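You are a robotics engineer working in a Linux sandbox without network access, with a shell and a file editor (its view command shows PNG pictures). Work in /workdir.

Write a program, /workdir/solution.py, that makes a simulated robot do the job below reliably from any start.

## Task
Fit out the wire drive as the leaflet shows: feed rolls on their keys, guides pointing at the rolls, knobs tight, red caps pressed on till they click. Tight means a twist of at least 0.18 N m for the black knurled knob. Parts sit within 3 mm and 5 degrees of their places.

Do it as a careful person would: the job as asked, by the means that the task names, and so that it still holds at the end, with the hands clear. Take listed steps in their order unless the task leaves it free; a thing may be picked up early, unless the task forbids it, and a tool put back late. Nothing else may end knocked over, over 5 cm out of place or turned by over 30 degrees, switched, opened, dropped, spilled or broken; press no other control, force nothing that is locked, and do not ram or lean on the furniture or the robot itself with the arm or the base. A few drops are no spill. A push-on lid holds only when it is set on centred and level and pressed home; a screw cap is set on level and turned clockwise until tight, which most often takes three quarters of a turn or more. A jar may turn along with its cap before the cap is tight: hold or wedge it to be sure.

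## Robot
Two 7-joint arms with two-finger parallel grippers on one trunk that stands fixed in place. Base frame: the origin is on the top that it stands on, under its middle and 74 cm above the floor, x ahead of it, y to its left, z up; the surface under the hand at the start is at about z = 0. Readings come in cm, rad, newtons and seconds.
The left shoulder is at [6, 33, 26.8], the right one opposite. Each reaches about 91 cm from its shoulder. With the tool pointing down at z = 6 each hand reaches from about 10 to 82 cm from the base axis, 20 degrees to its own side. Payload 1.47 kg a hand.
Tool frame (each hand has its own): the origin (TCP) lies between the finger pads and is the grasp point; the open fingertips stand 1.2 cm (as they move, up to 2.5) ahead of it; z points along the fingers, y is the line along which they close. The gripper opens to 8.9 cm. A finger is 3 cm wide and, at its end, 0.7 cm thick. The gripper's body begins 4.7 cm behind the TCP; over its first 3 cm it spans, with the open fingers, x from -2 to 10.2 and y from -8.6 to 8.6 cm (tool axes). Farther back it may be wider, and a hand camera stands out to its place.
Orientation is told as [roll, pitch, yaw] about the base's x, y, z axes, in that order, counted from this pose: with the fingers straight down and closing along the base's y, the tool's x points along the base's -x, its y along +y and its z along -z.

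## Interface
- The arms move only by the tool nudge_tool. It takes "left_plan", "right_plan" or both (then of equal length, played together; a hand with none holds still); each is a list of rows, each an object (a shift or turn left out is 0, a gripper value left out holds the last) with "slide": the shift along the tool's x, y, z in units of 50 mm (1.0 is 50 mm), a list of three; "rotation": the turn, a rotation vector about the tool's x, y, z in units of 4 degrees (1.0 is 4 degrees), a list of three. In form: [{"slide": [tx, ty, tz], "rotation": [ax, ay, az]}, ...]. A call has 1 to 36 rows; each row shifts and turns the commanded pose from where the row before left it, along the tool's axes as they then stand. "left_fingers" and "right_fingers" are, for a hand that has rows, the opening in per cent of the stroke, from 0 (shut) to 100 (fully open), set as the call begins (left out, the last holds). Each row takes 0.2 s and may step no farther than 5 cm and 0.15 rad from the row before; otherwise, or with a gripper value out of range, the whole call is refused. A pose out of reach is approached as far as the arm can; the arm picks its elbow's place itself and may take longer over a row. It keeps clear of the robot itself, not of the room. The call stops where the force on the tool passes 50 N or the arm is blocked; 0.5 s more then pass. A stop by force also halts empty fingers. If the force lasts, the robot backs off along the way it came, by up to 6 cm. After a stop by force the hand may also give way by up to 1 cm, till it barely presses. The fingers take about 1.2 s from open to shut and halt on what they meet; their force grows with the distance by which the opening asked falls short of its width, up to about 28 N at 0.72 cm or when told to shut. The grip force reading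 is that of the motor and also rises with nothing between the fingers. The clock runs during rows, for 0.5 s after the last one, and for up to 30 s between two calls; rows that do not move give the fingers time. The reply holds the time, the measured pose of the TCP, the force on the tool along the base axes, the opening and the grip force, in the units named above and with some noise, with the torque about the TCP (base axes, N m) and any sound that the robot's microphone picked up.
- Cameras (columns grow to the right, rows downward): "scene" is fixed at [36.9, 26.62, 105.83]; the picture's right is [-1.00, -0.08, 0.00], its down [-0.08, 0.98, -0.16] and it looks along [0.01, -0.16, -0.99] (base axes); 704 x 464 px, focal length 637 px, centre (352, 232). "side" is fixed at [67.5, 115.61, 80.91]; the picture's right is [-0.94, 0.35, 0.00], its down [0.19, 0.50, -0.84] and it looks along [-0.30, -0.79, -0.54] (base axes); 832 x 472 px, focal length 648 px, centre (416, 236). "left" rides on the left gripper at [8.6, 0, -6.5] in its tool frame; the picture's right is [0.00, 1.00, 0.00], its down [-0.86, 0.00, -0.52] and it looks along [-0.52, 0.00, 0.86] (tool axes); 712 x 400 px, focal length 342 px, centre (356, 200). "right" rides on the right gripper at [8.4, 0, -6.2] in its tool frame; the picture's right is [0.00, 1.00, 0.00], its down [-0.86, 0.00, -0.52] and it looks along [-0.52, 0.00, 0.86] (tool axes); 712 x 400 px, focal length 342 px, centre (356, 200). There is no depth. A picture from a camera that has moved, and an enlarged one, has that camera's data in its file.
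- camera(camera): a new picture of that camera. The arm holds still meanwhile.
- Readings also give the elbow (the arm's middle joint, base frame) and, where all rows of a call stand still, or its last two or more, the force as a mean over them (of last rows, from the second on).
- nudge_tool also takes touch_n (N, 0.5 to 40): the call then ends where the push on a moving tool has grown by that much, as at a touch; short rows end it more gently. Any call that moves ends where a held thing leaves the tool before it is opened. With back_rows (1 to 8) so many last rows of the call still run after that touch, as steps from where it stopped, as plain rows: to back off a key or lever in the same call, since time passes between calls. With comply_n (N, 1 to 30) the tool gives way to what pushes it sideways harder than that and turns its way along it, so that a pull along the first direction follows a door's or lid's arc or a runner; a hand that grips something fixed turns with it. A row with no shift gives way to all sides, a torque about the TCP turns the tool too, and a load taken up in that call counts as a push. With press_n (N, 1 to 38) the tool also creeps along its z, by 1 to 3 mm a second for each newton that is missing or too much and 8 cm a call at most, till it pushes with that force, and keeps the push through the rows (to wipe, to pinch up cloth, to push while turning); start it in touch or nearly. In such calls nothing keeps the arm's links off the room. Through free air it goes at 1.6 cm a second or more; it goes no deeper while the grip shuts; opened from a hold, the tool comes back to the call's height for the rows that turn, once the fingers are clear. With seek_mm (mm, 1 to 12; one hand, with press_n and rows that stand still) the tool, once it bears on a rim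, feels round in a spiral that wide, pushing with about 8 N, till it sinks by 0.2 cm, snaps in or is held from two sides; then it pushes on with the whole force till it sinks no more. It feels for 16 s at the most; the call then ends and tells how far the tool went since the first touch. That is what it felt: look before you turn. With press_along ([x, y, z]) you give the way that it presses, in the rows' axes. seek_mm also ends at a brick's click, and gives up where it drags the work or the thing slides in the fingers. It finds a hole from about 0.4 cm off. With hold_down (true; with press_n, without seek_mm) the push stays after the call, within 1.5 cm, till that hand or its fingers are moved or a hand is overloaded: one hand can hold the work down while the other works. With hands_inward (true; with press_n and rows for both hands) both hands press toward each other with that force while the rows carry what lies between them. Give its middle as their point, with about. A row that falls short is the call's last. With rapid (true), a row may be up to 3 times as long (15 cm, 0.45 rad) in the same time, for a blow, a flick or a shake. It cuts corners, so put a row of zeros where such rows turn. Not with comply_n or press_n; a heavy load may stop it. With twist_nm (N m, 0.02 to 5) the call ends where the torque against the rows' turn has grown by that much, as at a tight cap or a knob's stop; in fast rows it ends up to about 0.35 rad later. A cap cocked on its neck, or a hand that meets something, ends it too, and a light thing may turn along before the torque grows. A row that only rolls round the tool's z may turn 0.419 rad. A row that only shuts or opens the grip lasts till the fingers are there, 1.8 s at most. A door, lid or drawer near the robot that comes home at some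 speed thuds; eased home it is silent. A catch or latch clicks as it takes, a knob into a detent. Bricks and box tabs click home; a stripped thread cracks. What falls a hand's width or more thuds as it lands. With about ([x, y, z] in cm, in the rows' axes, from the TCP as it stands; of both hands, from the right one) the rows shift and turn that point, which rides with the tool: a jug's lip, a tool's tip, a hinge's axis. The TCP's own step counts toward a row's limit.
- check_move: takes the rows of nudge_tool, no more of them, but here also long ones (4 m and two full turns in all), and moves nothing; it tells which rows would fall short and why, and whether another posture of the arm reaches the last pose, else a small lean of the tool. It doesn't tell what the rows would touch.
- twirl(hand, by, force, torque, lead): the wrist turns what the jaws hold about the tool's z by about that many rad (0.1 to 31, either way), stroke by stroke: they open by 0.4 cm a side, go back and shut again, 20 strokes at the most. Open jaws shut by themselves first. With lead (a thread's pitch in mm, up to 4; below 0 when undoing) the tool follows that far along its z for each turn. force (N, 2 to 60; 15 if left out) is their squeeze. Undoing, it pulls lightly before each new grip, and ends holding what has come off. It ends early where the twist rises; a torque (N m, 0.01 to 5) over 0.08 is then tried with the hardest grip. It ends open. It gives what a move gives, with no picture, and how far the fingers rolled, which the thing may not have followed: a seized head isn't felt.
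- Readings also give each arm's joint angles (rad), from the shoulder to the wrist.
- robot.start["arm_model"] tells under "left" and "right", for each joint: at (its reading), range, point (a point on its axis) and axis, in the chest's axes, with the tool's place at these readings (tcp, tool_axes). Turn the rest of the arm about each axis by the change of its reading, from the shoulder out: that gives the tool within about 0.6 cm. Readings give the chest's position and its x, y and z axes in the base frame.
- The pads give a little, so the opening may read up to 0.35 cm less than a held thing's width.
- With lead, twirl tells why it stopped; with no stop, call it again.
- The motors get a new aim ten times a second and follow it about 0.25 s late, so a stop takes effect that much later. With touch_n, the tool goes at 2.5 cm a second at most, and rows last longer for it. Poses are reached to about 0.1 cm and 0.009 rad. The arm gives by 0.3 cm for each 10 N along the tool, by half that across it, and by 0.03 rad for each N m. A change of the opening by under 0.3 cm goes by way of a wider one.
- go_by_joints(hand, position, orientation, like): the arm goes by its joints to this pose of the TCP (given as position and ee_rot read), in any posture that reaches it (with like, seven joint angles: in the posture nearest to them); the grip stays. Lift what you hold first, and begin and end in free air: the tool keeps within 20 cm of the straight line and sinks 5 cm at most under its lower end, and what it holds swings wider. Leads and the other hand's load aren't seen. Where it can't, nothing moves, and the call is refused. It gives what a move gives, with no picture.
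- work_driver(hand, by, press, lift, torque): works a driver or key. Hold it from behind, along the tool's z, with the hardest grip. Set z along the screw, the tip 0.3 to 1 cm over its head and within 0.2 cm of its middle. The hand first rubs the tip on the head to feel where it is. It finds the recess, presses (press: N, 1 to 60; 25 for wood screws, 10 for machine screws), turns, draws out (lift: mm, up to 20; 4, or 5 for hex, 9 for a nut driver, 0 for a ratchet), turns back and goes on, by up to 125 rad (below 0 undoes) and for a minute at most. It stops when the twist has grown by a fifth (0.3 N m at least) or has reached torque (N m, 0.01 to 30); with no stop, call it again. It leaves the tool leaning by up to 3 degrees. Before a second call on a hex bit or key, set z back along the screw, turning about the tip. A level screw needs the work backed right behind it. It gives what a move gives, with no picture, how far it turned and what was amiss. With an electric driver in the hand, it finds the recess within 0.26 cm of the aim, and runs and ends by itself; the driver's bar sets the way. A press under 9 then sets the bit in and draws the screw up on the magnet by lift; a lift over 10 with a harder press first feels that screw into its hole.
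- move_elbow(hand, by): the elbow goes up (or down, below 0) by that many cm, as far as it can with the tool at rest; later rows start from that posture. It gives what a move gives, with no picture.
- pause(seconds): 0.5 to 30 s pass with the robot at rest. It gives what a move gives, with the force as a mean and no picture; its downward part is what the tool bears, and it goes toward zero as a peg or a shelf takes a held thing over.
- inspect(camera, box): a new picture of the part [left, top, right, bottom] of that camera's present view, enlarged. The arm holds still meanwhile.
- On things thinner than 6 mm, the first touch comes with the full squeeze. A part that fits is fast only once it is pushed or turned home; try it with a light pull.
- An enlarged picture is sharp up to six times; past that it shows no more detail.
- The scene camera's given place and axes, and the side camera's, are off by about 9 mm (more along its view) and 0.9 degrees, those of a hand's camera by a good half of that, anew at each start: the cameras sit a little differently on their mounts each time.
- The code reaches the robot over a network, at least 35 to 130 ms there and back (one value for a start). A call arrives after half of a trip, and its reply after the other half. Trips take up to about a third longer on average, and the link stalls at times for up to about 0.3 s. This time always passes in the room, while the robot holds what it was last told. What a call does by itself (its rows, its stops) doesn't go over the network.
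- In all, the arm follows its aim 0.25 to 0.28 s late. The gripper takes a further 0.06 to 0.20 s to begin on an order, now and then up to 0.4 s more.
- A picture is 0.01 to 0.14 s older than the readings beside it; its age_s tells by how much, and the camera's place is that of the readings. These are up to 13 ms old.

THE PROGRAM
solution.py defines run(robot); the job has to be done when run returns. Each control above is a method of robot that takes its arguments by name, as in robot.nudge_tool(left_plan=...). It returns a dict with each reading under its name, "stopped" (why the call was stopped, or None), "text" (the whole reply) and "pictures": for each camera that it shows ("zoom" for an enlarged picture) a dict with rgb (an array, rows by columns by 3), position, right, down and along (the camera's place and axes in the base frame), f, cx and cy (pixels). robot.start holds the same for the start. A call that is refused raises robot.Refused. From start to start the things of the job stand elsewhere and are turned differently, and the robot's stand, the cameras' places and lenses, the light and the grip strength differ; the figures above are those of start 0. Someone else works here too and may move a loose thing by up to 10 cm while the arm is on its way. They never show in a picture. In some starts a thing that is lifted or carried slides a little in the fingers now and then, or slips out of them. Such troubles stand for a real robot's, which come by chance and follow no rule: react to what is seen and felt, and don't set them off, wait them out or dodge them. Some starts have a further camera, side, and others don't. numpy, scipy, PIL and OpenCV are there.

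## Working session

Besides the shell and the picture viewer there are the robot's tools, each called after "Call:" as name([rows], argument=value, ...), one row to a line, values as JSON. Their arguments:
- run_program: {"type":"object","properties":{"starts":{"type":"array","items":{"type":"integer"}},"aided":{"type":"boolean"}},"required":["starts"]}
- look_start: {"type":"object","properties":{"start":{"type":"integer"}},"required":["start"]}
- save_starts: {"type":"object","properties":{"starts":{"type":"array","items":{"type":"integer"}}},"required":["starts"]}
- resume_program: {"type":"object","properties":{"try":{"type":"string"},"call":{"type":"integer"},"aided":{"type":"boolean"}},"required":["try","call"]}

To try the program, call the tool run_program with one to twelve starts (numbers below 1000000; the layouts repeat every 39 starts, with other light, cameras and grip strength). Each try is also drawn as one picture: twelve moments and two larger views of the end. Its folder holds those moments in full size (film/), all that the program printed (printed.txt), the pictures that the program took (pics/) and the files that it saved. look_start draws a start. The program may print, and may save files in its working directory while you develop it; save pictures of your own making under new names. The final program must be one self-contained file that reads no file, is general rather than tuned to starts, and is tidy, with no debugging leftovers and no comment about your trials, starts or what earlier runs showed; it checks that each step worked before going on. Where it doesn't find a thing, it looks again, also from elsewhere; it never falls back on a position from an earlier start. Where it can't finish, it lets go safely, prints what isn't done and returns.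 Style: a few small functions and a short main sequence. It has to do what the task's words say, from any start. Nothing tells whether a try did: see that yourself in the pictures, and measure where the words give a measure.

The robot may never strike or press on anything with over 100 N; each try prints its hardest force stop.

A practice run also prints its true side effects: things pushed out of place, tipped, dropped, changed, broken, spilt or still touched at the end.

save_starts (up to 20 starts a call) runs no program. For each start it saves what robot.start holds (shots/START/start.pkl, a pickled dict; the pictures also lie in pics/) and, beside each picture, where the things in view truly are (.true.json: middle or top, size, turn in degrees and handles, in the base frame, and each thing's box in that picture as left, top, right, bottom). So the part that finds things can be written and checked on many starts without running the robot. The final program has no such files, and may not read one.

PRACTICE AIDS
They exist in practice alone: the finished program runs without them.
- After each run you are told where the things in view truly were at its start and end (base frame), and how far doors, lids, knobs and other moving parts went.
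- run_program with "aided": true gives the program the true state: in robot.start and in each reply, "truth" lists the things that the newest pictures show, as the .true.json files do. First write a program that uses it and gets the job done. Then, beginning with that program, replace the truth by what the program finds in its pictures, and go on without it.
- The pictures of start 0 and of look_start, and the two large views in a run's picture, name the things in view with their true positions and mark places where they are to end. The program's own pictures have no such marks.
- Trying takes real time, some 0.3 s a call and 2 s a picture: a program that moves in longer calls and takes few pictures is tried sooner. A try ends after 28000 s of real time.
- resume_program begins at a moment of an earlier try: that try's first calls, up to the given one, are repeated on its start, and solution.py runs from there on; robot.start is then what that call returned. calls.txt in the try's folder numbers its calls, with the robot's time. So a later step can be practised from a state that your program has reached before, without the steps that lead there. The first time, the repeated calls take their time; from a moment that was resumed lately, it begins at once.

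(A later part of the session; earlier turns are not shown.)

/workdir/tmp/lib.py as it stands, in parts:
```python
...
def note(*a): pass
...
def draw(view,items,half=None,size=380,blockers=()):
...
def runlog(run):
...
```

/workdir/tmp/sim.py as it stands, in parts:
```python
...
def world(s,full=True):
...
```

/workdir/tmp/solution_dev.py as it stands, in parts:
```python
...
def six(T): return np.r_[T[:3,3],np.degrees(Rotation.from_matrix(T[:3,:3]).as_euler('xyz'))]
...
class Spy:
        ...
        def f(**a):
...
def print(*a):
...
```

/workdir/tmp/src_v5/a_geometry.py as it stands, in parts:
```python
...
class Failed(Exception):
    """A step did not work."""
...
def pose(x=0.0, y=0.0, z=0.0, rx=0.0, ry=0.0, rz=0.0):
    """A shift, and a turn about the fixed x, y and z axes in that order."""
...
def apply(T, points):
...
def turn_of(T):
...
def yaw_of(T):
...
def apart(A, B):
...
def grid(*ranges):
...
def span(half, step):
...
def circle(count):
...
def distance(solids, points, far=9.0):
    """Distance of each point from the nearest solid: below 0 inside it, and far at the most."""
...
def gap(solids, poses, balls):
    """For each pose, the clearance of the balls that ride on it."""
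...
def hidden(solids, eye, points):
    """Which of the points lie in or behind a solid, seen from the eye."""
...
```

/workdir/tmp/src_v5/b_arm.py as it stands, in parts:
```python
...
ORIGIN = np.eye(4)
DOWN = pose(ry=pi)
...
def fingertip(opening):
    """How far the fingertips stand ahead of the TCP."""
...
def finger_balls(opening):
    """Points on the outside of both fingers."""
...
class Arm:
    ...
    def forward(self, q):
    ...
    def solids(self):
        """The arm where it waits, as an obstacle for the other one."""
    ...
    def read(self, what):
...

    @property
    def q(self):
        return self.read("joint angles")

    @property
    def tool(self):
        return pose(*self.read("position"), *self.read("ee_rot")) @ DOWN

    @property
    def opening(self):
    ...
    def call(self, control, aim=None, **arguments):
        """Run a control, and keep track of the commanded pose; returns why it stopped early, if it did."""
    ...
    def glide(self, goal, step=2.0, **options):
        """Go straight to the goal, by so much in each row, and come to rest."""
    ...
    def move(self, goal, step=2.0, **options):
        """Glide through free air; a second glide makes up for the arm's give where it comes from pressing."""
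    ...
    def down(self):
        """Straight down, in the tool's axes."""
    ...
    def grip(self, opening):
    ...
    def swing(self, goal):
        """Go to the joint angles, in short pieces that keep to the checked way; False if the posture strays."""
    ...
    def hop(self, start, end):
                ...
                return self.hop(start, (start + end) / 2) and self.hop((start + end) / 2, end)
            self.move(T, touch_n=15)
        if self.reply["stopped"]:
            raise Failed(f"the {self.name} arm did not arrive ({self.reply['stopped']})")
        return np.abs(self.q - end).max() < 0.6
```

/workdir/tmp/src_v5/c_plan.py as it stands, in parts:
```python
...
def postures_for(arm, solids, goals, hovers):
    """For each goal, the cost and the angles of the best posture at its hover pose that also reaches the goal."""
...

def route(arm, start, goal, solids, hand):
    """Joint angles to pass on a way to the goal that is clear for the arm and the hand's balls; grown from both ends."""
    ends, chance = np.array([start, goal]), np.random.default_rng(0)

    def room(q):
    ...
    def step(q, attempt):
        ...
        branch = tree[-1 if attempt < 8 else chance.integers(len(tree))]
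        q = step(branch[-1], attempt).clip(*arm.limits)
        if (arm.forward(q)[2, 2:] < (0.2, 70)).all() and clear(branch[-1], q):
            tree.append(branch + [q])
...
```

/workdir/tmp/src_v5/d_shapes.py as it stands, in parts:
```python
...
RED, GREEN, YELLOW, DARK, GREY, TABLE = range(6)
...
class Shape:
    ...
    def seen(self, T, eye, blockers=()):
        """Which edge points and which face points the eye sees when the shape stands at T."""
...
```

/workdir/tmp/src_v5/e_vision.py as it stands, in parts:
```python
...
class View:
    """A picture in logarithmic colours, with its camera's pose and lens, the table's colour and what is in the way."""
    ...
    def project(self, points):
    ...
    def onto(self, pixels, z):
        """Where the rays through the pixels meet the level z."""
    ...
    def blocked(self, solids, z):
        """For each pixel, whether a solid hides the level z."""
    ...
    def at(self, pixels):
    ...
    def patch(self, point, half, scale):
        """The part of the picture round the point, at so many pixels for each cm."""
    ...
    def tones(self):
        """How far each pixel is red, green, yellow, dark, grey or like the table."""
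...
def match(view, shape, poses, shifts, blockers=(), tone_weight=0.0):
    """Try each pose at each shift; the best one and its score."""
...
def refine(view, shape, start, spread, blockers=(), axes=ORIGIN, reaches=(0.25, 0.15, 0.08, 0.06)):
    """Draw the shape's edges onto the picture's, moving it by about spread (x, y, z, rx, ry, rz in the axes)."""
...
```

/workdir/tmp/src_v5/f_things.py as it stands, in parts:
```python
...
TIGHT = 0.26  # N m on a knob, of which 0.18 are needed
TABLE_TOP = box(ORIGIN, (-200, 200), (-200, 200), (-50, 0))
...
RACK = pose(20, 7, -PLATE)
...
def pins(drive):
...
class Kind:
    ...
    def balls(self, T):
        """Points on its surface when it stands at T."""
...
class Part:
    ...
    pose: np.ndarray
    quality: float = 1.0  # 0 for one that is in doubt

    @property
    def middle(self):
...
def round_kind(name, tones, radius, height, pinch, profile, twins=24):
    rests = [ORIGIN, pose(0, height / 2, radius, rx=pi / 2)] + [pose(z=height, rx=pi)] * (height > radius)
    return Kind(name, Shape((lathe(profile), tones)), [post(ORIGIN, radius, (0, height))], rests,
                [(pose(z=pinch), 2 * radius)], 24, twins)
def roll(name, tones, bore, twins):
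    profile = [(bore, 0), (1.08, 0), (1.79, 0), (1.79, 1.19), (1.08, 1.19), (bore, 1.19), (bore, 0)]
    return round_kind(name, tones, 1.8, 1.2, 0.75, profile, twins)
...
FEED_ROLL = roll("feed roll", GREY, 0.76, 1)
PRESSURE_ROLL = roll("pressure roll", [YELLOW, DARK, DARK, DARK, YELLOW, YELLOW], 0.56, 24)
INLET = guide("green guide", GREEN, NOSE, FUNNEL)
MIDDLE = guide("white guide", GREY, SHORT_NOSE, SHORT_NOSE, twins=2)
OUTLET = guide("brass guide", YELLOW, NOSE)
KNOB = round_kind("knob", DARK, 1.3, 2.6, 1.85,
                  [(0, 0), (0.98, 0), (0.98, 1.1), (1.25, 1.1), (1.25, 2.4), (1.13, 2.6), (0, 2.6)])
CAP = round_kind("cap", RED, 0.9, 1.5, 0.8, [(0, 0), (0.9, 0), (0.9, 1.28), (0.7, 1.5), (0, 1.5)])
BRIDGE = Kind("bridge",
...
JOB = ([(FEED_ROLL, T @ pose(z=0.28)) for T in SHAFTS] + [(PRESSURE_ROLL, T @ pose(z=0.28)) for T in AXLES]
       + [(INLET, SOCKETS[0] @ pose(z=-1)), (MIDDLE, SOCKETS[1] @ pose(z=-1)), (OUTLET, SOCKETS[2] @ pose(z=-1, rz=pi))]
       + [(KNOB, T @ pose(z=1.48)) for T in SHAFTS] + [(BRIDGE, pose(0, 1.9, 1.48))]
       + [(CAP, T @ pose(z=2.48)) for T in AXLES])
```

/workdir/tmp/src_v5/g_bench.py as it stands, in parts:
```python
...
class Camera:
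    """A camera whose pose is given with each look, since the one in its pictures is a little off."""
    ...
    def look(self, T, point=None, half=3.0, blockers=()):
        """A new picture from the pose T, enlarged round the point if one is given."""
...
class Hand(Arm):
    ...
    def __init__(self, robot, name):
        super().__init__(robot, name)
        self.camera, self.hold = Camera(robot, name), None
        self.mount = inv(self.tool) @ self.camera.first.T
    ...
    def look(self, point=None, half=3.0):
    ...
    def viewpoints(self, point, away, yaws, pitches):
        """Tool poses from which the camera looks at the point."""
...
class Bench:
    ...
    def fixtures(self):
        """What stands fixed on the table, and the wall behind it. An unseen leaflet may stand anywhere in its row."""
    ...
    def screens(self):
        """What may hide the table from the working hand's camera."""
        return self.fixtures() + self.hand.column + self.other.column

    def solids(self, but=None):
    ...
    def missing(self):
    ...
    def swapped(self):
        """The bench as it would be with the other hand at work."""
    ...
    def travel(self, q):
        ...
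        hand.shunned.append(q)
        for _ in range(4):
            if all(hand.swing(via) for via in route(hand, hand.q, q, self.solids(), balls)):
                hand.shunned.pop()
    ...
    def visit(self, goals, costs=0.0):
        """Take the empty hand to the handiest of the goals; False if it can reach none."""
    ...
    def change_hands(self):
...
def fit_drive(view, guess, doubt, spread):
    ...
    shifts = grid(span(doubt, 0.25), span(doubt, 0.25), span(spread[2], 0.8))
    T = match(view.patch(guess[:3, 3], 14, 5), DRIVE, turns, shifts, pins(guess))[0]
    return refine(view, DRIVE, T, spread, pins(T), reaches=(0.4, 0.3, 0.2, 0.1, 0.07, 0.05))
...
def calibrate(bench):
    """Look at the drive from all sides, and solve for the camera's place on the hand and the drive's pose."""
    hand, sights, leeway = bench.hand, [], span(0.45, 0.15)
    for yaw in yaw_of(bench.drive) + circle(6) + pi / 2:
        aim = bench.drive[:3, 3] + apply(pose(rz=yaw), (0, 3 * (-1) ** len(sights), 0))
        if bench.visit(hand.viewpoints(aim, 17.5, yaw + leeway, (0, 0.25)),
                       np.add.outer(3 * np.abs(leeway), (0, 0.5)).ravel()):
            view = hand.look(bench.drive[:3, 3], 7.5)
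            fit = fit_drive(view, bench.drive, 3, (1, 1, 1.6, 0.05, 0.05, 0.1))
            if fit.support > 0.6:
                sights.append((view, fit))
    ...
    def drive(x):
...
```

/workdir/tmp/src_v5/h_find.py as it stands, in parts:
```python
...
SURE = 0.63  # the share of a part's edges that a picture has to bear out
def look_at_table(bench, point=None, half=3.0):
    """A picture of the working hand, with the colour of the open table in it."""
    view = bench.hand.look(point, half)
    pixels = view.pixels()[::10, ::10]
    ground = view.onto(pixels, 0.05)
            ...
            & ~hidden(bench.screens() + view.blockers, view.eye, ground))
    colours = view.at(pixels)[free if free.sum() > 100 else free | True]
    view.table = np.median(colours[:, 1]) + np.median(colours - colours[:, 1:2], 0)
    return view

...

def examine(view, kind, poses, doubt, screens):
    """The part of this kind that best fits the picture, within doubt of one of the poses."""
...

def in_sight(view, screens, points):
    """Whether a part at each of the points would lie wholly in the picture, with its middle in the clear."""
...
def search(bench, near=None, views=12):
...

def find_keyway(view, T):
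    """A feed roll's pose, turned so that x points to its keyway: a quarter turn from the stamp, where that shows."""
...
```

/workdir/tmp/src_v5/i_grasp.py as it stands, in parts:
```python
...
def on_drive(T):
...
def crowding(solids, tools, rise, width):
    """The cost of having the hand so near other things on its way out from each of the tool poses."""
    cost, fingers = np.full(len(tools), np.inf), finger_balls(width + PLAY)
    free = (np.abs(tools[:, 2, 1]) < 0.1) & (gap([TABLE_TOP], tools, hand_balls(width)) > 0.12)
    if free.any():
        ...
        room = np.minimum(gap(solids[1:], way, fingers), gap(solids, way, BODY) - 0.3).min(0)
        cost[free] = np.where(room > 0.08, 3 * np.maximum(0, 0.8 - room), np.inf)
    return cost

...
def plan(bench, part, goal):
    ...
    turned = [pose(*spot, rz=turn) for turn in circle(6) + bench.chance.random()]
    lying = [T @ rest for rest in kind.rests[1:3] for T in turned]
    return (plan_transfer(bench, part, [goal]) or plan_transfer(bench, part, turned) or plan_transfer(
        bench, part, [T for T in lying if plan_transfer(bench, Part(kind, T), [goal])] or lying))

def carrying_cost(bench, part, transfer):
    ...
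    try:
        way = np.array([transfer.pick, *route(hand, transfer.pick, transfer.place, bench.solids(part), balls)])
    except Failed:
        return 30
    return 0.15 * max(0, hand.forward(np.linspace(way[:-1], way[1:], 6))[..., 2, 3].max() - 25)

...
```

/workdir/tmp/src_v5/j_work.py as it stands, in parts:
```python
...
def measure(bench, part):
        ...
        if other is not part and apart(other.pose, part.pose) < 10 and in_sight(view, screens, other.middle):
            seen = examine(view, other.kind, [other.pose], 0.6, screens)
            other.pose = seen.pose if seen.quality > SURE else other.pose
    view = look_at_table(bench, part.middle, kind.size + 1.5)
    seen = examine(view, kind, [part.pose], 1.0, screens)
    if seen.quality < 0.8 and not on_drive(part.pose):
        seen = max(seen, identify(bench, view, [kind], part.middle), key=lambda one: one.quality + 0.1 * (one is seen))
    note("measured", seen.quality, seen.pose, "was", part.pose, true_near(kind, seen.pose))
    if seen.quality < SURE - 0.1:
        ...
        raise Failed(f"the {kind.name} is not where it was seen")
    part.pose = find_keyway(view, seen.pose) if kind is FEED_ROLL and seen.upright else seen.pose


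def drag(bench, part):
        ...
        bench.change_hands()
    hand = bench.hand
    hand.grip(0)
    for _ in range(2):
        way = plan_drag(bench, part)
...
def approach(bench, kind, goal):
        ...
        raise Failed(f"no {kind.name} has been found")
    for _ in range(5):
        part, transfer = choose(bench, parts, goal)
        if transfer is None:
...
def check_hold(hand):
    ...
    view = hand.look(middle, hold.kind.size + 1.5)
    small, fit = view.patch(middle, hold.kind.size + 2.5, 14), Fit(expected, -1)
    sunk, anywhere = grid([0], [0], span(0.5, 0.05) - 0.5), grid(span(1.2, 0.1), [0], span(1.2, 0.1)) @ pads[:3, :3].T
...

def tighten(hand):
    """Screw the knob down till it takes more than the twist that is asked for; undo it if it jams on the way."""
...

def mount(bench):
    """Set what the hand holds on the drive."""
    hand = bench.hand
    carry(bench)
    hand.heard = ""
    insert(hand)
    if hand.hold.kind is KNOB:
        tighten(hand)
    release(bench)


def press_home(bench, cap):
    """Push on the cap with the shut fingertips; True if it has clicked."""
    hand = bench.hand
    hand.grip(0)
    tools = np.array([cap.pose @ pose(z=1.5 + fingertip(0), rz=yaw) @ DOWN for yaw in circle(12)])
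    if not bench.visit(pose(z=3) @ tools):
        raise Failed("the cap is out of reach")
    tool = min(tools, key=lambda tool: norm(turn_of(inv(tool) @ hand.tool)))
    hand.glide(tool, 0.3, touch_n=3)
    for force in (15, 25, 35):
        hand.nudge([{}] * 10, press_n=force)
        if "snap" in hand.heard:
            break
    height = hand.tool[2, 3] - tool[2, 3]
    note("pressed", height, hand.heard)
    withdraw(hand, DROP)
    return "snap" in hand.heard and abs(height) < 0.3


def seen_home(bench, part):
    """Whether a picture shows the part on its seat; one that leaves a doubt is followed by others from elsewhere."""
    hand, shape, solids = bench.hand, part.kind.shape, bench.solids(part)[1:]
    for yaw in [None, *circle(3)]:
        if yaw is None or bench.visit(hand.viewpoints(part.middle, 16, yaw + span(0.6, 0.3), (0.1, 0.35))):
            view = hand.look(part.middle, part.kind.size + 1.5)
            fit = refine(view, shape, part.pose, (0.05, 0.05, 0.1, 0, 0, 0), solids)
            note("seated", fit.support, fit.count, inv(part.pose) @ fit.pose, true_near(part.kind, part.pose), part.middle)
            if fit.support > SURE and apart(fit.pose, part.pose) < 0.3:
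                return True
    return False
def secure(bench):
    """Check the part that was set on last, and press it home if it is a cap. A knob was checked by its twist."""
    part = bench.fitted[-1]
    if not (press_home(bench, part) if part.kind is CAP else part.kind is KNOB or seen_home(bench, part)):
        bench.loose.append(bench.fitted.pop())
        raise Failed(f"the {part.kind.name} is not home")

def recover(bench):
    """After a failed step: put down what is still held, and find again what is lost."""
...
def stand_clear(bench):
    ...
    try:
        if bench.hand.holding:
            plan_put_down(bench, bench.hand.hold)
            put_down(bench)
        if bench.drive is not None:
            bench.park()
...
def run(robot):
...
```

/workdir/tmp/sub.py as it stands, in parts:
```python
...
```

View /workdir/tmp/o.png

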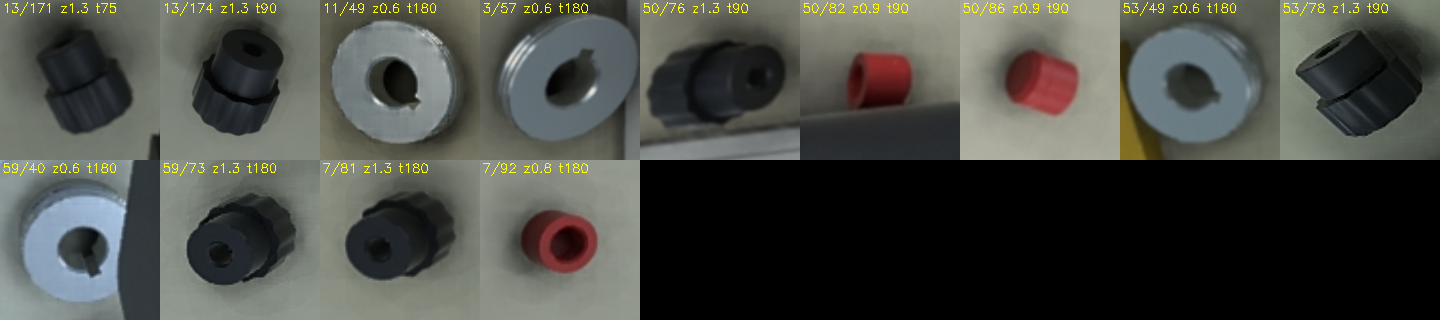

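```bash
cd /workdir; cat > tmp/e1.py <<'E'
import sys; sys.path.insert(0,'tmp')
from sub import sub
# shapes
sub('f','''    rests = [ORIGIN, pose(0, height / 2, radius, rx=pi / 2)] + [pose(z=height, rx=pi)] * (height > radius)
''','''    rests = [ORIGIN, pose(0, height / 2, radius, rx=pi / 2), pose(z=height, rx=pi)]
''')
sub('f','''                  [(0, 0), (0.98, 0), (0.98, 1.1), (1.25, 1.1), (1.25, 2.4), (1.13, 2.6), (0, 2.6)])
CAP = round_kind("cap", RED, 0.9, 1.5, 0.8, [(0, 0), (0.9, 0), (0.9, 1.28), (0.7, 1.5), (0, 1.5)])''',
'''                  [(0, 0), (0.98, 0), (0.98, 1.1), (1.25, 1.1), (1.25, 2.4), (1.13, 2.6), (0, 2.6)])
CAP = round_kind("cap", RED, 0.9, 1.5, 0.8, [(0, 1), (0.55, 1), (0.55, 0), (0.9, 0), (0.9, 1.28), (0.7, 1.5), (0, 1.5)])''')
sub('f','''    @property
    def upright(self):
        return self.pose[2, 2] > 0.9
''','''    @property
    def foot(self):
        """The level of its lowest point."""
        return apply(self.pose, self.kind.shape.points)[:, 2].min()

    @property
    def leaning(self):
        return all(norm(self.pose[2, :3] - rest[2, :3]) > 0.06 for rest in self.kind.rests)
''')
sub('g','''        """What may hide the table from the working hand's camera."""
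        return self.fixtures() + self.hand.column + self.other.column
''','''        """What may hide a loose part from the working hand's camera."""
        fitted = [solid for part in self.fitted for solid in part.solids()]
        return self.fixtures() + pins(self.drive) + fitted + self.hand.column + self.other.column
''')
sub('g','self.camera, self.hold = Camera(robot, name), None','self.camera, self.hold, self.table = Camera(robot, name), None, None')
s=open('src/h_find.py').read()
a,b=s.index('def examine('),s.index('def in_sight(')
s=s[:a]+'''def turned_about(view, part):
    """Whether the colours in the picture bear a guide out better when it is turned end for end."""
    if part.kind not in (INLET, OUTLET):
        return False
    shape, small, covers = part.kind.shape, view.patch(part.middle, 4.5, 12), []
    weight = (small.tones[shape.tones[0]] - 0.5) * ~small.blocked([], part.middle[2])
    for T in (part.pose, part.pose @ pose(rz=pi)):
        mask = np.zeros(weight.shape, np.uint8)
        for quad in small.project(apply(T, shape.quads)):
            cv2.fillConvexPoly(mask, np.int32(quad.round()), 1)
        covers.append((weight * mask).sum())
    note("  turned", covers)
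    return covers[1] > covers[0]


def examine(view, kind, poses, doubt, screens):
    """The part of this kind that best fits the picture, within doubt of one of the poses."""
    first, shape = Part(kind, poses[0]), kind.shape
    around = first.middle + grid(span(4, 1), span(4, 1), [0.6])
    screens = [solid for solid in screens + view.blockers if hidden([solid], view.eye, around).any()]
    view = View(view.shade, view.T, view.f, view.centre, view.table, screens)
    small = view.patch(first.middle, doubt + kind.size + 1.5, 9)
    T, score = match(small, shape, poses, grid(span(doubt, 0.15), span(doubt, 0.15), [0]), (), 0.35)
    if score < 0.3:
        return Part(kind, T, 0.0)
    tip, turn = 0.2 * first.leaning, 0.2 * (kind.spins == 2 or abs(T[2, 2]) < 0.9)
    spread, reaches = (0.5, 0.5, tip, tip, tip, turn), (0.3, 0.2, 0.1, 0.06)
    fit = refine(view, shape, T, spread, reaches=reaches)
    if turned_about(view, Part(kind, fit.pose)):
        fit = refine(view, shape, fit.pose @ pose(rz=pi), spread, reaches=reaches)
    faces = shape.seen(fit.pose, view.eye, screens)[1]
    u, v = np.clip(small.project(apply(fit.pose, shape.spots[faces])) + 0.5, 0, small.size - 1).astype(int).T
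    tone = small.tones[shape.tones[faces], v, u].sum() / (faces.sum() + 1)
    shown = fit.count / shape.seen(fit.pose, view.eye)[0].sum()
    contrast = match(small, shape, [fit.pose], np.zeros((1, 3)))[1] / (0.6 if DARK in shape.tones else 0.3)
    note("  examined", kind.name, fit.pose, score, fit.support, tone, shown, contrast)
    return Part(kind, fit.pose, fit.support * min(1, tone / 0.6) * min(1, shown / 0.65) * min(1, contrast))


def leans(part):
    """Poses in which the part is tipped up to any side, with its lowest point on the same level."""
    for way, tilt in product(circle(8), (0.2, 0.45, 0.7)):
        hinge = pose(*part.middle, rz=way)
        T = hinge @ pose(rx=tilt) @ inv(hinge) @ part.pose
        yield pose(z=part.foot - Part(part.kind, T).foot) @ T


def identify(bench, view, kinds, point, level=0.0):
    """The part of one of these kinds that best fits the picture at the point: upright, lying or leaning on something."""
    screens, found = bench.screens(), []
    in_rack = (np.abs(apply(inv(bench.drive @ RACK), point)[:2]) < (5, 2)).all()

    def consider(kind, poses, doubt, handicap):
        part = examine(view, kind, poses, doubt, screens)
        room = gap(screens, ORIGIN, kind.balls(part.pose))
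        if not in_rack and (room < -0.25 or handicap > 0.1 and (room > 0.4 or abs(part.foot - level) > 0.4)):
            handicap = 1
        found.append((part.quality - handicap, part))

    for lying in range(1 if in_rack else 2):
        for kind in kinds if not found or max(score for score, _ in found) < 0.85 else ():
            for rest in kind.rests[1:] if lying else kind.rests[:1]:
                middle = Part(kind, rest).middle
                x, y, _ = view.onto(view.project(point), level + middle[2])
                yaws = circle(1 if kind.spins > 2 and abs(rest[2, 2]) > 0.9 else int(15 * kind.size))
                consider(kind, [pose(x, y, level + 0.2 * in_rack, rz=yaw) @ pose(*-middle[:2]) @ rest for yaw in yaws],
                         1.5, 0.07 * lying)
    for _, part in found[:] if not in_rack and max(score for score, _ in found) < 0.8 else ():
        if part.quality > 0.35 and distance(screens, part.middle[None])[0] < part.kind.size + 0.5:
            consider(part.kind, list(leans(part)), 0.75, 0.12)
    quality, part = max(found, key=lambda one: one[0])
    return Part(part.kind, part.pose, quality)


'''+s[b:]
a=s.index('def find_keyway(')
s=s[:a]+'''def search_plate(bench):
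    """Look from three sides for a missing part that has fallen on the drive's plate or on the rolls there."""
    hand, screens = bench.hand, bench.screens()
    points = apply(bench.drive, grid(span(9, 2.25), span(4.4, 2.2), (0.6, 2.1)))
    points = points[(distance(screens, points) > 0.4) & (distance(screens, points - (0, 0, 0.7)) < 0)]
    for yaw in yaw_of(bench.drive) + pi / 2 + circle(3):
        if bench.missing() and bench.visit(hand.viewpoints(bench.drive[:3, 3], 24, yaw + span(0.9, 0.3), (0.4, 0.55))):
            view = look_at_table(bench, bench.drive[:3, 3], 9)
            found = [identify(bench, view, bench.missing(), point, point[2] - 0.6)
                     for point in points[in_sight(view, screens, points)]]
            part = max(found, key=lambda part: part.quality, default=None)
            if part and part.quality > SURE:
                note("found on the plate", part.kind.name, part.pose, part.quality)
                bench.loose.append(part)


def find_keyway(view, T):
    """A feed roll's pose, turned so that x points to its keyway. That lies a quarter turn from the stamp on its top."""
    if T[2, 2] < 0:
        T = T @ FEED_ROLL.rests[2]
    angles, letters = circle(360), grid(span(0.66, 0.03), span(0.2, 0.04) - 1.24, [1.19])
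    stamp = view.at(view.project(np.array([apply(T @ pose(rz=angle), letters) for angle in angles])))
    stamp = stamp.mean(2).reshape(360, -1, 11)
    score = (ndimage.grey_closing(stamp, (1, 7, 5)) - stamp - 0.08).clip(0, 0.12).mean((1, 2))
    note("keyway", score.max())
    if score.max() < 0.016:
        return T @ FEED_ROLL.rests[2]
    return T @ pose(rz=angles[ndimage.gaussian_filter1d(score, 2, mode="wrap").argmax()])


'''
s=s.replace('''    colours = view.at(pixels)[free if free.sum() > 100 else free | True]
    view.table = np.median(colours[:, 1]) + np.median(colours - colours[:, 1:2], 0)
    return view''','''    if free.sum() > 100 or hand.table is None:
        colours = view.at(pixels)[free if free.sum() > 100 else free | True]
        hand.table = np.median(colours[:, 1]) + np.median(colours - colours[:, 1:2], 0)
    view.table = hand.table
    return view''').replace('''    view = bench.hand.look(point, half)
    pixels =''','''    hand = bench.hand
    view = hand.look(point, half)
    pixels =''')
open('src/h_find.py','w').write(s)
E
python3 tmp/e1.py; export OMP_NUM_THREADS=1; cat > tmp/t31.py <<'E'
from t6 import *
import lib
from multiprocessing import Pool
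def show(run,k,kinds,point,level=0):
    l=runlog(run)[k]; b,v=setup(int(run.split('start')[1]),l); t0=time.time()
    p=identify(b,v,kinds,l['point'] if point is None else np.array(point),level)
    t=min([t for t in l['truth'] if NAMES.get(t['name']) is p.kind],key=lambda t:norm(t['centre']-centre(p)),default={'centre':0,'tilt':0,'yaw':0})
    return f"{run} {k} {p.kind.name} q {p.quality:.2f} err {centre(p)-t['centre']} tilt {np.degrees(np.arccos(p.pose[2,2].clip(-1,1))):.0f}/{t['tilt']} {time.time()-t0:.1f}s"
C=[('022_start39',k,[FEED_ROLL,MIDDLE],None) for k in (51,61,66,76,78,82,86,91,101,105,109,122,124,130,136,147,155,177,207,225,244,246)]
C+=[('026_start39',k,[OUTLET],None) for k in (26,77)]+[('021_start13',k,[KNOB],None) for k in (174,)]
l=runlog('025_start7')[92]; C+=[('025_start7',92,[CAP],t['centre']) for t in l['truth'] if 'cap' in t['name'] and t['tilt']>170]
if __name__=='__main__':
    with Pool(2) as p: print('\n'.join(p.starmap(show,C)))
E
python3 tmp/t31.py
```

```text
022_start39 51 feed roll q 0.85 err [39.461 27.583  1.154] tilt 164/0 5.7s
022_start39 61 feed roll q 0.75 err [39.661 27.739  1.455] tilt 19/0 5.8s
022_start39 66 feed roll q 0.71 err [39.701 27.585  0.6  ] tilt 0/0 4.1s
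022_start39 76 feed roll q 0.79 err [39.668 27.699  1.512] tilt 140/0 4.4s
022_start39 78 feed roll q 0.78 err [39.785 27.694  1.487] tilt 162/0 5.9s
022_start39 82 feed roll q 0.64 err [39.688 27.492  0.6  ] tilt 0/0 5.4s
022_start39 86 feed roll q 0.57 err [39.966 27.934  1.8  ] tilt 90/0 5.0s
022_start39 91 feed roll q 0.79 err [39.463 27.537  1.053] tilt 166/0 4.7s
022_start39 101 feed roll q 0.87 err [39.759 27.561  1.339] tilt 16/0 4.3s
022_start39 105 feed roll q 0.80 err [39.759 27.692  1.461] tilt 164/0 5.6s
022_start39 109 feed roll q 0.61 err [40.013 27.919  1.8  ] tilt 90/0 4.4s
022_start39 122 feed roll q 0.81 err [39.628 27.481  1.18 ] tilt 164/0 5.2s
022_start39 124 feed roll q 0.78 err [39.642 27.668  1.503] tilt 140/0 3.9s
022_start39 130 feed roll q 0.62 err [39.951 27.926  1.8  ] tilt 90/0 5.0s
022_start39 136 feed roll q 0.83 err [39.646 27.418  1.381] tilt 14/0 4.7s
022_start39 147 feed roll q 0.69 err [39.593 27.63   1.085] tilt 12/0 4.7s
022_start39 155 feed roll q 0.66 err [39.522 27.676  1.342] tilt 156/0 5.0s
022_start39 177 feed roll q 0.83 err [39.624 27.468  1.227] tilt 165/0 4.9s
022_start39 207 feed roll q 0.81 err [39.654 27.703  1.502] tilt 139/0 4.9s
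022_start39 225 feed roll q 0.86 err [39.357 27.802  1.369] tilt 17/0 4.7s
022_start39 244 feed roll q 0.84 err [39.608 27.349  1.363] tilt 14/0 4.8s
022_start39 246 feed roll q 0.75 err [39.622 27.73   1.497] tilt 38/0 4.5s
026_start39 26 brass guide q 0.74 err [9.375 1.739 1.8  ] tilt 0/0 3.2s
026_start39 77 brass guide q 0.79 err [9.597 1.807 1.8  ] tilt 0/0 3.3s
021_start13 174 knob q 0.65 err [39.144 -4.772  1.3  ] tilt 0/0 0.7s
025_start7 92 cap q 0.87 err [ 17.575 -14.225   0.75 ] tilt 180/0 0.5s
```

```bash
cd /workdir; export OMP_NUM_THREADS=1; python3 - <<'E'
s=open('tmp/t31.py').read()
s=s.replace("t0=time.time()","t0=time.time(); kinds=[BY[k.name] for k in kinds]")
s=s.replace('''    return f"{run}''','''    im=draw(v,[(p.kind.shape,p.pose)],3.5,260); cv2.putText(im,str(k),(3,14),0,0.5,(0,255,255)); cv2.imwrite(f'tmp/hold/i{k}.png',im[:255,:255])
    return f"{run}''')
s+='''    ims=[cv2.imread(f'tmp/hold/i{c[1]}.png') for c in C[:12]]
    cv2.imwrite('tmp/o.png',np.vstack([np.hstack(ims[i:i+6]) for i in range(0,len(ims),6)]))
'''
open('tmp/t31.py','w').write(s)
E
python3 tmp/t31.py | cut -c4-
```

```text
_start39 51 feed roll q 0.85 err [-0.039  0.083  0.054] tilt 164/16 5.0s
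_start39 61 feed roll q 0.75 err [0.161 0.239 0.355] tilt 19/16 5.3s
_start39 66 feed roll q 0.71 err [ 0.201  0.085 -0.5  ] tilt 0/16 3.9s
_start39 76 feed roll q 0.79 err [0.168 0.199 0.412] tilt 140/16 5.3s
_start39 78 feed roll q 0.78 err [0.285 0.194 0.387] tilt 162/16 5.1s
_start39 82 feed roll q 0.64 err [ 0.188 -0.008 -0.5  ] tilt 0/16 5.2s
_start39 86 feed roll q 0.57 err [0.466 0.434 0.7  ] tilt 90/16 4.7s
_start39 91 feed roll q 0.79 err [-0.037  0.037 -0.047] tilt 166/16 4.2s
_start39 101 feed roll q 0.87 err [0.259 0.061 0.239] tilt 16/16 4.7s
_start39 105 feed roll q 0.80 err [0.259 0.192 0.361] tilt 164/16 5.0s
_start39 109 feed roll q 0.61 err [0.513 0.419 0.7  ] tilt 90/16 4.4s
_start39 122 feed roll q 0.81 err [ 0.128 -0.019  0.08 ] tilt 164/16 4.6s
_start39 124 feed roll q 0.78 err [0.142 0.168 0.403] tilt 140/16 4.1s
_start39 130 feed roll q 0.62 err [0.451 0.426 0.7  ] tilt 90/16 4.3s
_start39 136 feed roll q 0.83 err [ 0.146 -0.082  0.281] tilt 14/16 5.0s
_start39 147 feed roll q 0.69 err [ 0.093  0.13  -0.015] tilt 12/16 5.3s
_start39 155 feed roll q 0.66 err [0.022 0.176 0.242] tilt 156/16 4.6s
_start39 177 feed roll q 0.83 err [ 0.124 -0.032  0.127] tilt 165/16 5.2s
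_start39 207 feed roll q 0.81 err [0.154 0.203 0.402] tilt 139/16 5.3s
_start39 225 feed roll q 0.86 err [-0.143  0.302  0.269] tilt 17/16 5.0s
_start39 244 feed roll q 0.84 err [ 0.108 -0.151  0.263] tilt 14/16 5.2s
_start39 246 feed roll q 0.75 err [0.122 0.23  0.397] tilt 38/16 4.7s
_start39 26 brass guide q 0.83 err [-0.197 -0.062  0.   ] tilt 0/0 3.3s
_start39 77 brass guide q 0.85 err [0.058 0.036 0.   ] tilt 0/0 0.8s
_start13 174 knob q 0.65 err [0.544 0.128 0.   ] tilt 0/90 0.7s
_start7 92 cap q 0.87 err [ 0.075 -0.025 -0.05 ] tilt 180/180 0.5s
```

View /workdir/tmp/o.png

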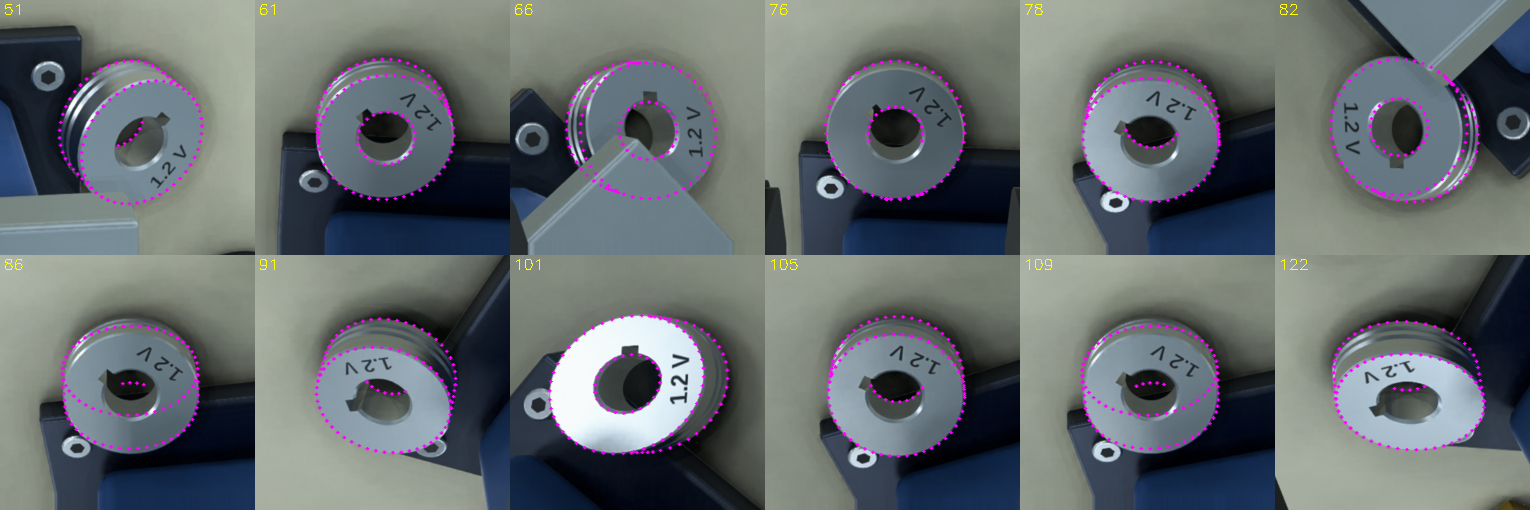

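```bash
cd /workdir; cat > tmp/e2.py <<'E'
import sys; sys.path.insert(0,'tmp')
from sub import sub
sub('f','''    rests = [ORIGIN, pose(0, height / 2, radius, rx=pi / 2), pose(z=height, rx=pi)]
''','''    rests = [ORIGIN, pose(0, height / 2, radius, rx=pi / 2)] + [pose(z=height, rx=pi)] * (height > radius)
''')
sub('f','''profile = [(bore, 0), (1.08, 0), (1.79, 0), (1.79, 1.19), (1.08, 1.19), (bore, 1.19), (bore, 0)]''',
'''profile = [(bore, 0.6), (bore, 0), (1.08, 0), (1.79, 0), (1.79, 1.19), (1.08, 1.19), (bore, 1.19), (bore, 0.6)]''')
sub('f','[YELLOW, DARK, DARK, DARK, YELLOW, YELLOW]','[YELLOW, YELLOW, DARK, DARK, DARK, YELLOW, YELLOW]')
sub('f','''
    @property
    def leaning(self):
        return all(norm(self.pose[2, :3] - rest[2, :3]) > 0.06 for rest in self.kind.rests)
''','')
sub('f','''    quality: float = 1.0  # 0 for one that is in doubt
''','''    quality: float = 1.0  # 0 for one that is in doubt
    leaning: bool = False
''')
sub('h','def examine(view, kind, poses, doubt, screens):','def examine(view, kind, poses, doubt, screens, leaning=False):')
sub('h','0.2 * first.leaning','0.2 * leaning')
sub('h','''    first, shape = Part(kind, poses[0]), kind.shape
    around = first.middle +''','''    middle, shape = Part(kind, poses[0]).middle, kind.shape
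    around = middle +''')
sub('h','view.patch(first.middle,','view.patch(middle,')
sub('h','min(1, shown / 0.65) * min(1, contrast))','min(1, shown / 0.65) * min(1, contrast), leaning)')
sub('h','''    def consider(kind, poses, doubt, handicap):
        part = examine(view, kind, poses, doubt, screens)
        room = gap(screens, ORIGIN, kind.balls(part.pose))
        if not in_rack and (room < -0.25 or handicap > 0.1 and (room > 0.4 or abs(part.foot - level) > 0.4)):
            handicap = 1
        found.append((part.quality - handicap, part))
''','''    def consider(part, handicap):
        room = gap(screens, ORIGIN, part.kind.balls(part.pose))
        afloat = part.leaning and (room > 0.4 or abs(part.foot - level) > 0.4)
        found.append((part.quality - handicap - (afloat or room < -0.25 and not in_rack), part))
''')
sub('h','''                consider(kind, [pose(x, y, level + 0.2 * in_rack, rz=yaw) @ pose(*-middle[:2]) @ rest for yaw in yaws],
                         1.5, 0.07 * lying)''','''                poses = [pose(x, y, level + 0.2 * in_rack, rz=yaw) @ pose(*-middle[:2]) @ rest for yaw in yaws]
                consider(examine(view, kind, poses, 1.5, screens), 0.07 * lying)''')
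sub('h','consider(part.kind, list(leans(part)), 0.75, 0.12)','consider(examine(view, part.kind, list(leans(part)), 0.75, screens, True), 0.12)')
sub('h','return Part(part.kind, part.pose, quality)','return Part(part.kind, part.pose, quality, part.leaning)')
sub('h','''    if T[2, 2] < 0:
        T = T @ FEED_ROLL.rests[2]
''','''    over = pose(z=1.2, rx=pi)
    T = T if T[2, 2] > 0 else T @ over
''')
sub('h','return T @ FEED_ROLL.rests[2]','return T @ over')
sub('h','''"""A feed roll's pose, turned so that x points to its keyway. That lies a quarter turn from the stamp on its top."""''',
'''"""A feed roll's pose with x toward its keyway, a quarter turn from the stamp; one without a stamp lies face down."""''')
# planner
sub('i','''    cost, fingers = np.full(len(tools), np.inf), finger_balls(width + PLAY)
    free = (np.abs(tools[:, 2, 1]) < 0.1) & (gap''','''    cost, fingers, slope = np.full(len(tools), np.inf), finger_balls(width + PLAY), np.abs(tools[:, 2, 1])
    free = (slope < 0.5) & (gap''')
sub('i','''3 * np.maximum(0, 0.8 - room), np.inf)
    return cost''','''3 * np.maximum(0, 0.8 - room), np.inf)
    return cost + 15 * slope''')
sub('i','''    lying = [T @ rest for rest in kind.rests[1:3] for T in turned]
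    return (plan_transfer(bench, part, [goal]) or plan_transfer(bench, part, turned) or plan_transfer(
''','''    lying = [T @ rest for rest in kind.rests if abs(rest[2, 2]) < 0.5 for T in turned]
    exact = not part.leaning and (kind is not FEED_ROLL or part.pose[2, 2] > 0.9)
    return (exact and plan_transfer(bench, part, [goal]) or plan_transfer(bench, part, turned) or plan_transfer(
''')
# measure
sub('j','''    seen = examine(view, kind, [part.pose], 1.0, screens)
    if seen.quality < 0.8 and not on_drive(part.pose):
        seen = max(seen, identify(bench, view, [kind], part.middle), key=lambda one: one.quality + 0.1 * (one is seen))
''','''    seen = examine(view, kind, [part.pose], 1.0, screens, part.leaning)
    if seen.quality < 0.8:
        other = identify(bench, view, [kind], part.middle, part.foot * on_drive(part.pose))
        seen = other if other.quality > seen.quality + 0.1 else seen
''')
sub('j','''    part.pose = find_keyway(view, seen.pose) if kind is FEED_ROLL and seen.upright else seen.pose
''','''    part.pose, part.leaning = seen.pose, seen.leaning
    if kind is FEED_ROLL and abs(part.pose[2, 2]) > 0.9 and not part.leaning:
        part.pose = find_keyway(view, part.pose)
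''')
sub('j','seen = examine(view, other.kind, [other.pose], 0.6, screens)','seen = examine(view, other.kind, [other.pose], 0.6, screens, other.leaning)')
s=open('src/j_work.py').read()
a,b=s.index('def tighten('),s.index('def press_home(')
s=s[:a]+'''def mount(bench):
    """Set what the hand holds on the drive; a knob gets a first turn, to start it on its thread."""
    hand = bench.hand
    carry(bench)
    hand.heard = ""
    insert(hand)
    if hand.hold.kind is KNOB:
        hand.call("twirl", hand=hand.name, by=6, force=25, torque=TIGHT, lead=1.0)
    release(bench)


def hover(bench, tools):
    """Take the empty hand to just above the handiest of the tool poses; returns that pose, or None."""
    if bench.visit(pose(z=3) @ tools):
        return min(tools, key=lambda tool: norm(turn_of(inv(tool) @ bench.hand.tool)))
    return None


def twirl(hand, way, **options):
    """Turn a knob on its thread, down (1) or up (-1), till something stops that; returns what did."""
    for _ in range(5):
        stopped = hand.call("twirl", hand=hand.name, by=31 * way, lead=1.0 * way, **options)
        if stopped:
            return stopped
    return ""


def screw_home(bench, knob):
    """Screw the knob down; True once it is on its seat and takes more than the twist that is asked for.

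    The hands take turns where a wrist has no room. A knob that jams on the way is undone again.
    """
    (_, width, tools), height = grasps(KNOB)[0], 0.5
    for _ in range(6):
        hand = bench.hand
        hand.grip(width + PLAY)
        tool = hover(bench, knob.pose @ tools)
        if tool is not None and not hand.glide(pose(z=height) @ tool, 0.3, touch_n=6):
            hand.shunned.append(hand.q)
            tight = "torque" in twirl(hand, 1, force=25, torque=TIGHT)
            height = hand.tool[2, 3] - tool[2, 3]
            note("twirled", height, hand.q)
            if tight and height > 0.45:
                twirl(hand, -1, force=40)
            hand.grip(width + PLAY)
            withdraw(hand, DROP)
            if tight:
                hand.shunned.pop()
                return height <= 0.45
        bench.change_hands()
    return False


'''+s[b:]
open('src/j_work.py','w').write(s)
sub('j','''    tools = np.array([cap.pose @ pose(z=1.5 + fingertip(0), rz=yaw) @ DOWN for yaw in circle(12)])
    if not bench.visit(pose(z=3) @ tools):
        raise Failed("the cap is out of reach")
    tool = min(tools, key=lambda tool: norm(turn_of(inv(tool) @ hand.tool)))
''','''    tool = hover(bench, np.array([cap.pose @ pose(z=1.5 + fingertip(0), rz=yaw) @ DOWN for yaw in circle(12)]))
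    if tool is None:
        raise Failed("the cap is out of reach")
''')
sub('j','''            view = hand.look(part.middle, part.kind.size + 1.5)
''','''            view = look_at_table(bench, part.middle, part.kind.size + 1.5)
''')
sub('j','''            if fit.support > SURE and apart(fit.pose, part.pose) < 0.3:
''','''            if fit.support > SURE and apart(fit.pose, part.pose) < 0.3 and not turned_about(view, part):
''')
sub('j','''    """Check the part that was set on last, and press it home if it is a cap. A knob was checked by its twist."""
    part = bench.fitted[-1]
    if not (press_home(bench, part) if part.kind is CAP else part.kind is KNOB or seen_home(bench, part)):
''','''    """Make sure of the part that was set on last: screw a knob down, press a cap on, look at any other."""
    part = bench.fitted[-1]
    if not {KNOB: screw_home, CAP: press_home}.get(part.kind, seen_home)(bench, part):
''')
sub('j','''    hand = bench.hand
    if hand.holding:
        plan_put_down(bench, hand.hold)
        put_down(bench)
    hand.hold, near = None, hand.tool[:3, 3]
    search(bench, near)
    if bench.missing():
''','''    near = bench.hand.tool[:3, 3]
    free_hand(bench)
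    search(bench, near)
    search_plate(bench)
    if bench.missing():
''')
sub('j','''def recover(bench):''','''def free_hand(bench):
    """Put down what the hand still holds, or let go of it where it is if it does not come away."""
    hand = bench.hand
    if hand.holding and hand.glide(pose(z=1) @ hand.tool, 0.3, touch_n=10) and hand.holding:
        bench.loose.append(Part(hand.hold.kind, hand.tool @ inv(hand.hold.grasp)))
        hand.grip(hand.hold.width + PLAY)
        hand.hold = None
        withdraw(hand, DROP)
    if hand.holding:
        plan_put_down(bench, hand.hold)
        put_down(bench)
    hand.hold = None


def recover(bench):''')
sub('j','''        if bench.hand.holding:
            plan_put_down(bench, bench.hand.hold)
            put_down(bench)
        if bench.drive''','''        free_hand(bench)
        if bench.drive''')
# travel
sub('b','''            self.move(T, touch_n=15)
        if self.reply["stopped"]:
            raise Failed(f"the {self.name} arm did not arrive ({self.reply['stopped']})")
        return np.abs(self.q - end).max() < 0.6''','''            self.glide(T, touch_n=15)
        if self.reply["stopped"]:
            raise Failed(f"the {self.name} arm did not arrive ({self.reply['stopped']})")
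        return np.abs(self.q - end).max() < 0.6 and apart(self.tool, T) < 0.6''')
sub('c','''def route(arm, start, goal, solids, hand):''','''def route(arm, start, goal, solids, hand, chance):''')
sub('c','''    ends, chance = np.array([start, goal]), np.random.default_rng(0)
''','''    ends = np.array([start, goal])
''')
sub('c','''        q = step(branch[-1], attempt).clip(*arm.limits)
        if (arm.forward(q)[2, 2:] < (0.2, 70)).all() and clear''','''        q = step(branch[-1], attempt).clip(*arm.limits)
        if (arm.forward(q)[2, 2:] < (0.2, 65)).all() and clear''')
sub('g','''        for _ in range(4):
            if all(hand.swing(via) for via in route(hand, hand.q, q, self.solids(), balls)):''','''        for _ in range(5):
            if all(hand.swing(via) for via in route(hand, hand.q, q, self.solids(), balls, self.chance)):''')
sub('i','''        way = np.array([transfer.pick, *route(hand, transfer.pick, transfer.place, bench.solids(part), balls)])
    except Failed:
        return 30
''','''        way = route(hand, transfer.pick, transfer.place, bench.solids(part), balls, bench.chance)
    except Failed:
        return 30
    way = np.array([transfer.pick, *way])
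''')
# calibrate
sub('g','''    hand, sights, leeway = bench.hand, [], span(0.45, 0.15)
    for yaw in yaw_of(bench.drive) + circle(6) + pi / 2:
        aim = bench.drive[:3, 3] + apply(pose(rz=yaw), (0, 3 * (-1) ** len(sights), 0))
''','''    hand, sights, leeway = bench.hand, [], span(0.45, 0.15)
    for n, yaw in enumerate(yaw_of(bench.drive) + pi / 2 + np.r_[circle(6), circle(6) + 0.5]):
        if n >= 6 and len(sights) >= 5:
            break
        seen = [fit.pose[:3, 3] for _, fit in sights]
        bench.drive[:2, 3] = np.mean(seen or [bench.drive[:3, 3]], 0)[:2]
        aim = bench.drive[:3, 3] + apply(pose(rz=yaw), (0, 3 * (-1) ** len(sights), 0))
''')
sub('g','fit = fit_drive(view, bench.drive, 3, (1, 1, 1.6, 0.05, 0.05, 0.1))','fit = fit_drive(view, bench.drive, 3 if sights else 6, (1, 1, 2.4, 0.05, 0.05, 0.1))')
sub('g','view.patch(guess[:3, 3], 14, 5)','view.patch(guess[:3, 3], 12 + doubt, 5)')
E
python3 tmp/e2.py; export OMP_NUM_THREADS=1; python3 tmp/t31.py | cut -c4- | awk '{print $2,$5,$6,$(NF-1)}' | tr '\n' ';'; cat > tmp/t32.py <<'E'
from sim import *
b=world(25); goal=b.drive@JOB[8][1]
for kind,seat in JOB[:8]:
    p=max([p for p in b.loose if p.kind is kind],key=lambda p:apart(p.pose,b.hand.foot)); b.loose.remove(p); b.fitted.append(Part(kind,b.drive@seat))
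p=[p for p in b.loose if p.kind is KNOB][0]; print(six(p.pose),six(b.hand.foot))
for B in (b,b.swapped()):
    h=B.hand; solids=B.solids(p); print(h.name)
    for pl,width,tools in grasps(KNOB):
        T=p.pose@tools; c=crowding(solids+h.guard,T,LIFT,width); f=np.isfinite(c)
        if f.any():
            e,q=postures_for(h,solids,T[f],backed_off(T[f],LIFT)); e2,q2=postures_for(h,[TABLE_TOP],T[f],T[f])
            print(round(pl,1),six(T[0])[[2,4]],np.flatnonzero(f),np.isfinite(e).sum(),np.isfinite(e2).sum())
E
python3 tmp/t32.py
```

```text
51 q 0.77 14/16;61 q 0.54 0/0;66 q 0.69 0/16;76 q 0.73 141/16;78 q 0.56 0/0;82 q 0.50 24/16;86 q 0.53 0/0;91 q 0.79 16/16;101 q 0.85 15/16;105 q 0.58 0/0;109 q 0.56 0/0;122 q 0.80 16/16;124 q 0.74 141/16;130 q 0.53 0/0;136 q 0.58 24/16;147 q 0.64 0/16;155 q 0.56 0/0;177 q 0.81 16/16;207 q 0.75 139/16;225 q 0.80 16/16;244 q 0.83 14/16;246 q 0.71 41/16;26 q 0.83 0/0;77 q 0.85 0/0;174 0.65 err 0/90;92 0.87 err 180/180;[ 15.7 -32.    0.    0.    0.  143. ] [  6.03 -33.01   0.     0.     0.     0.  ]
right
left
```

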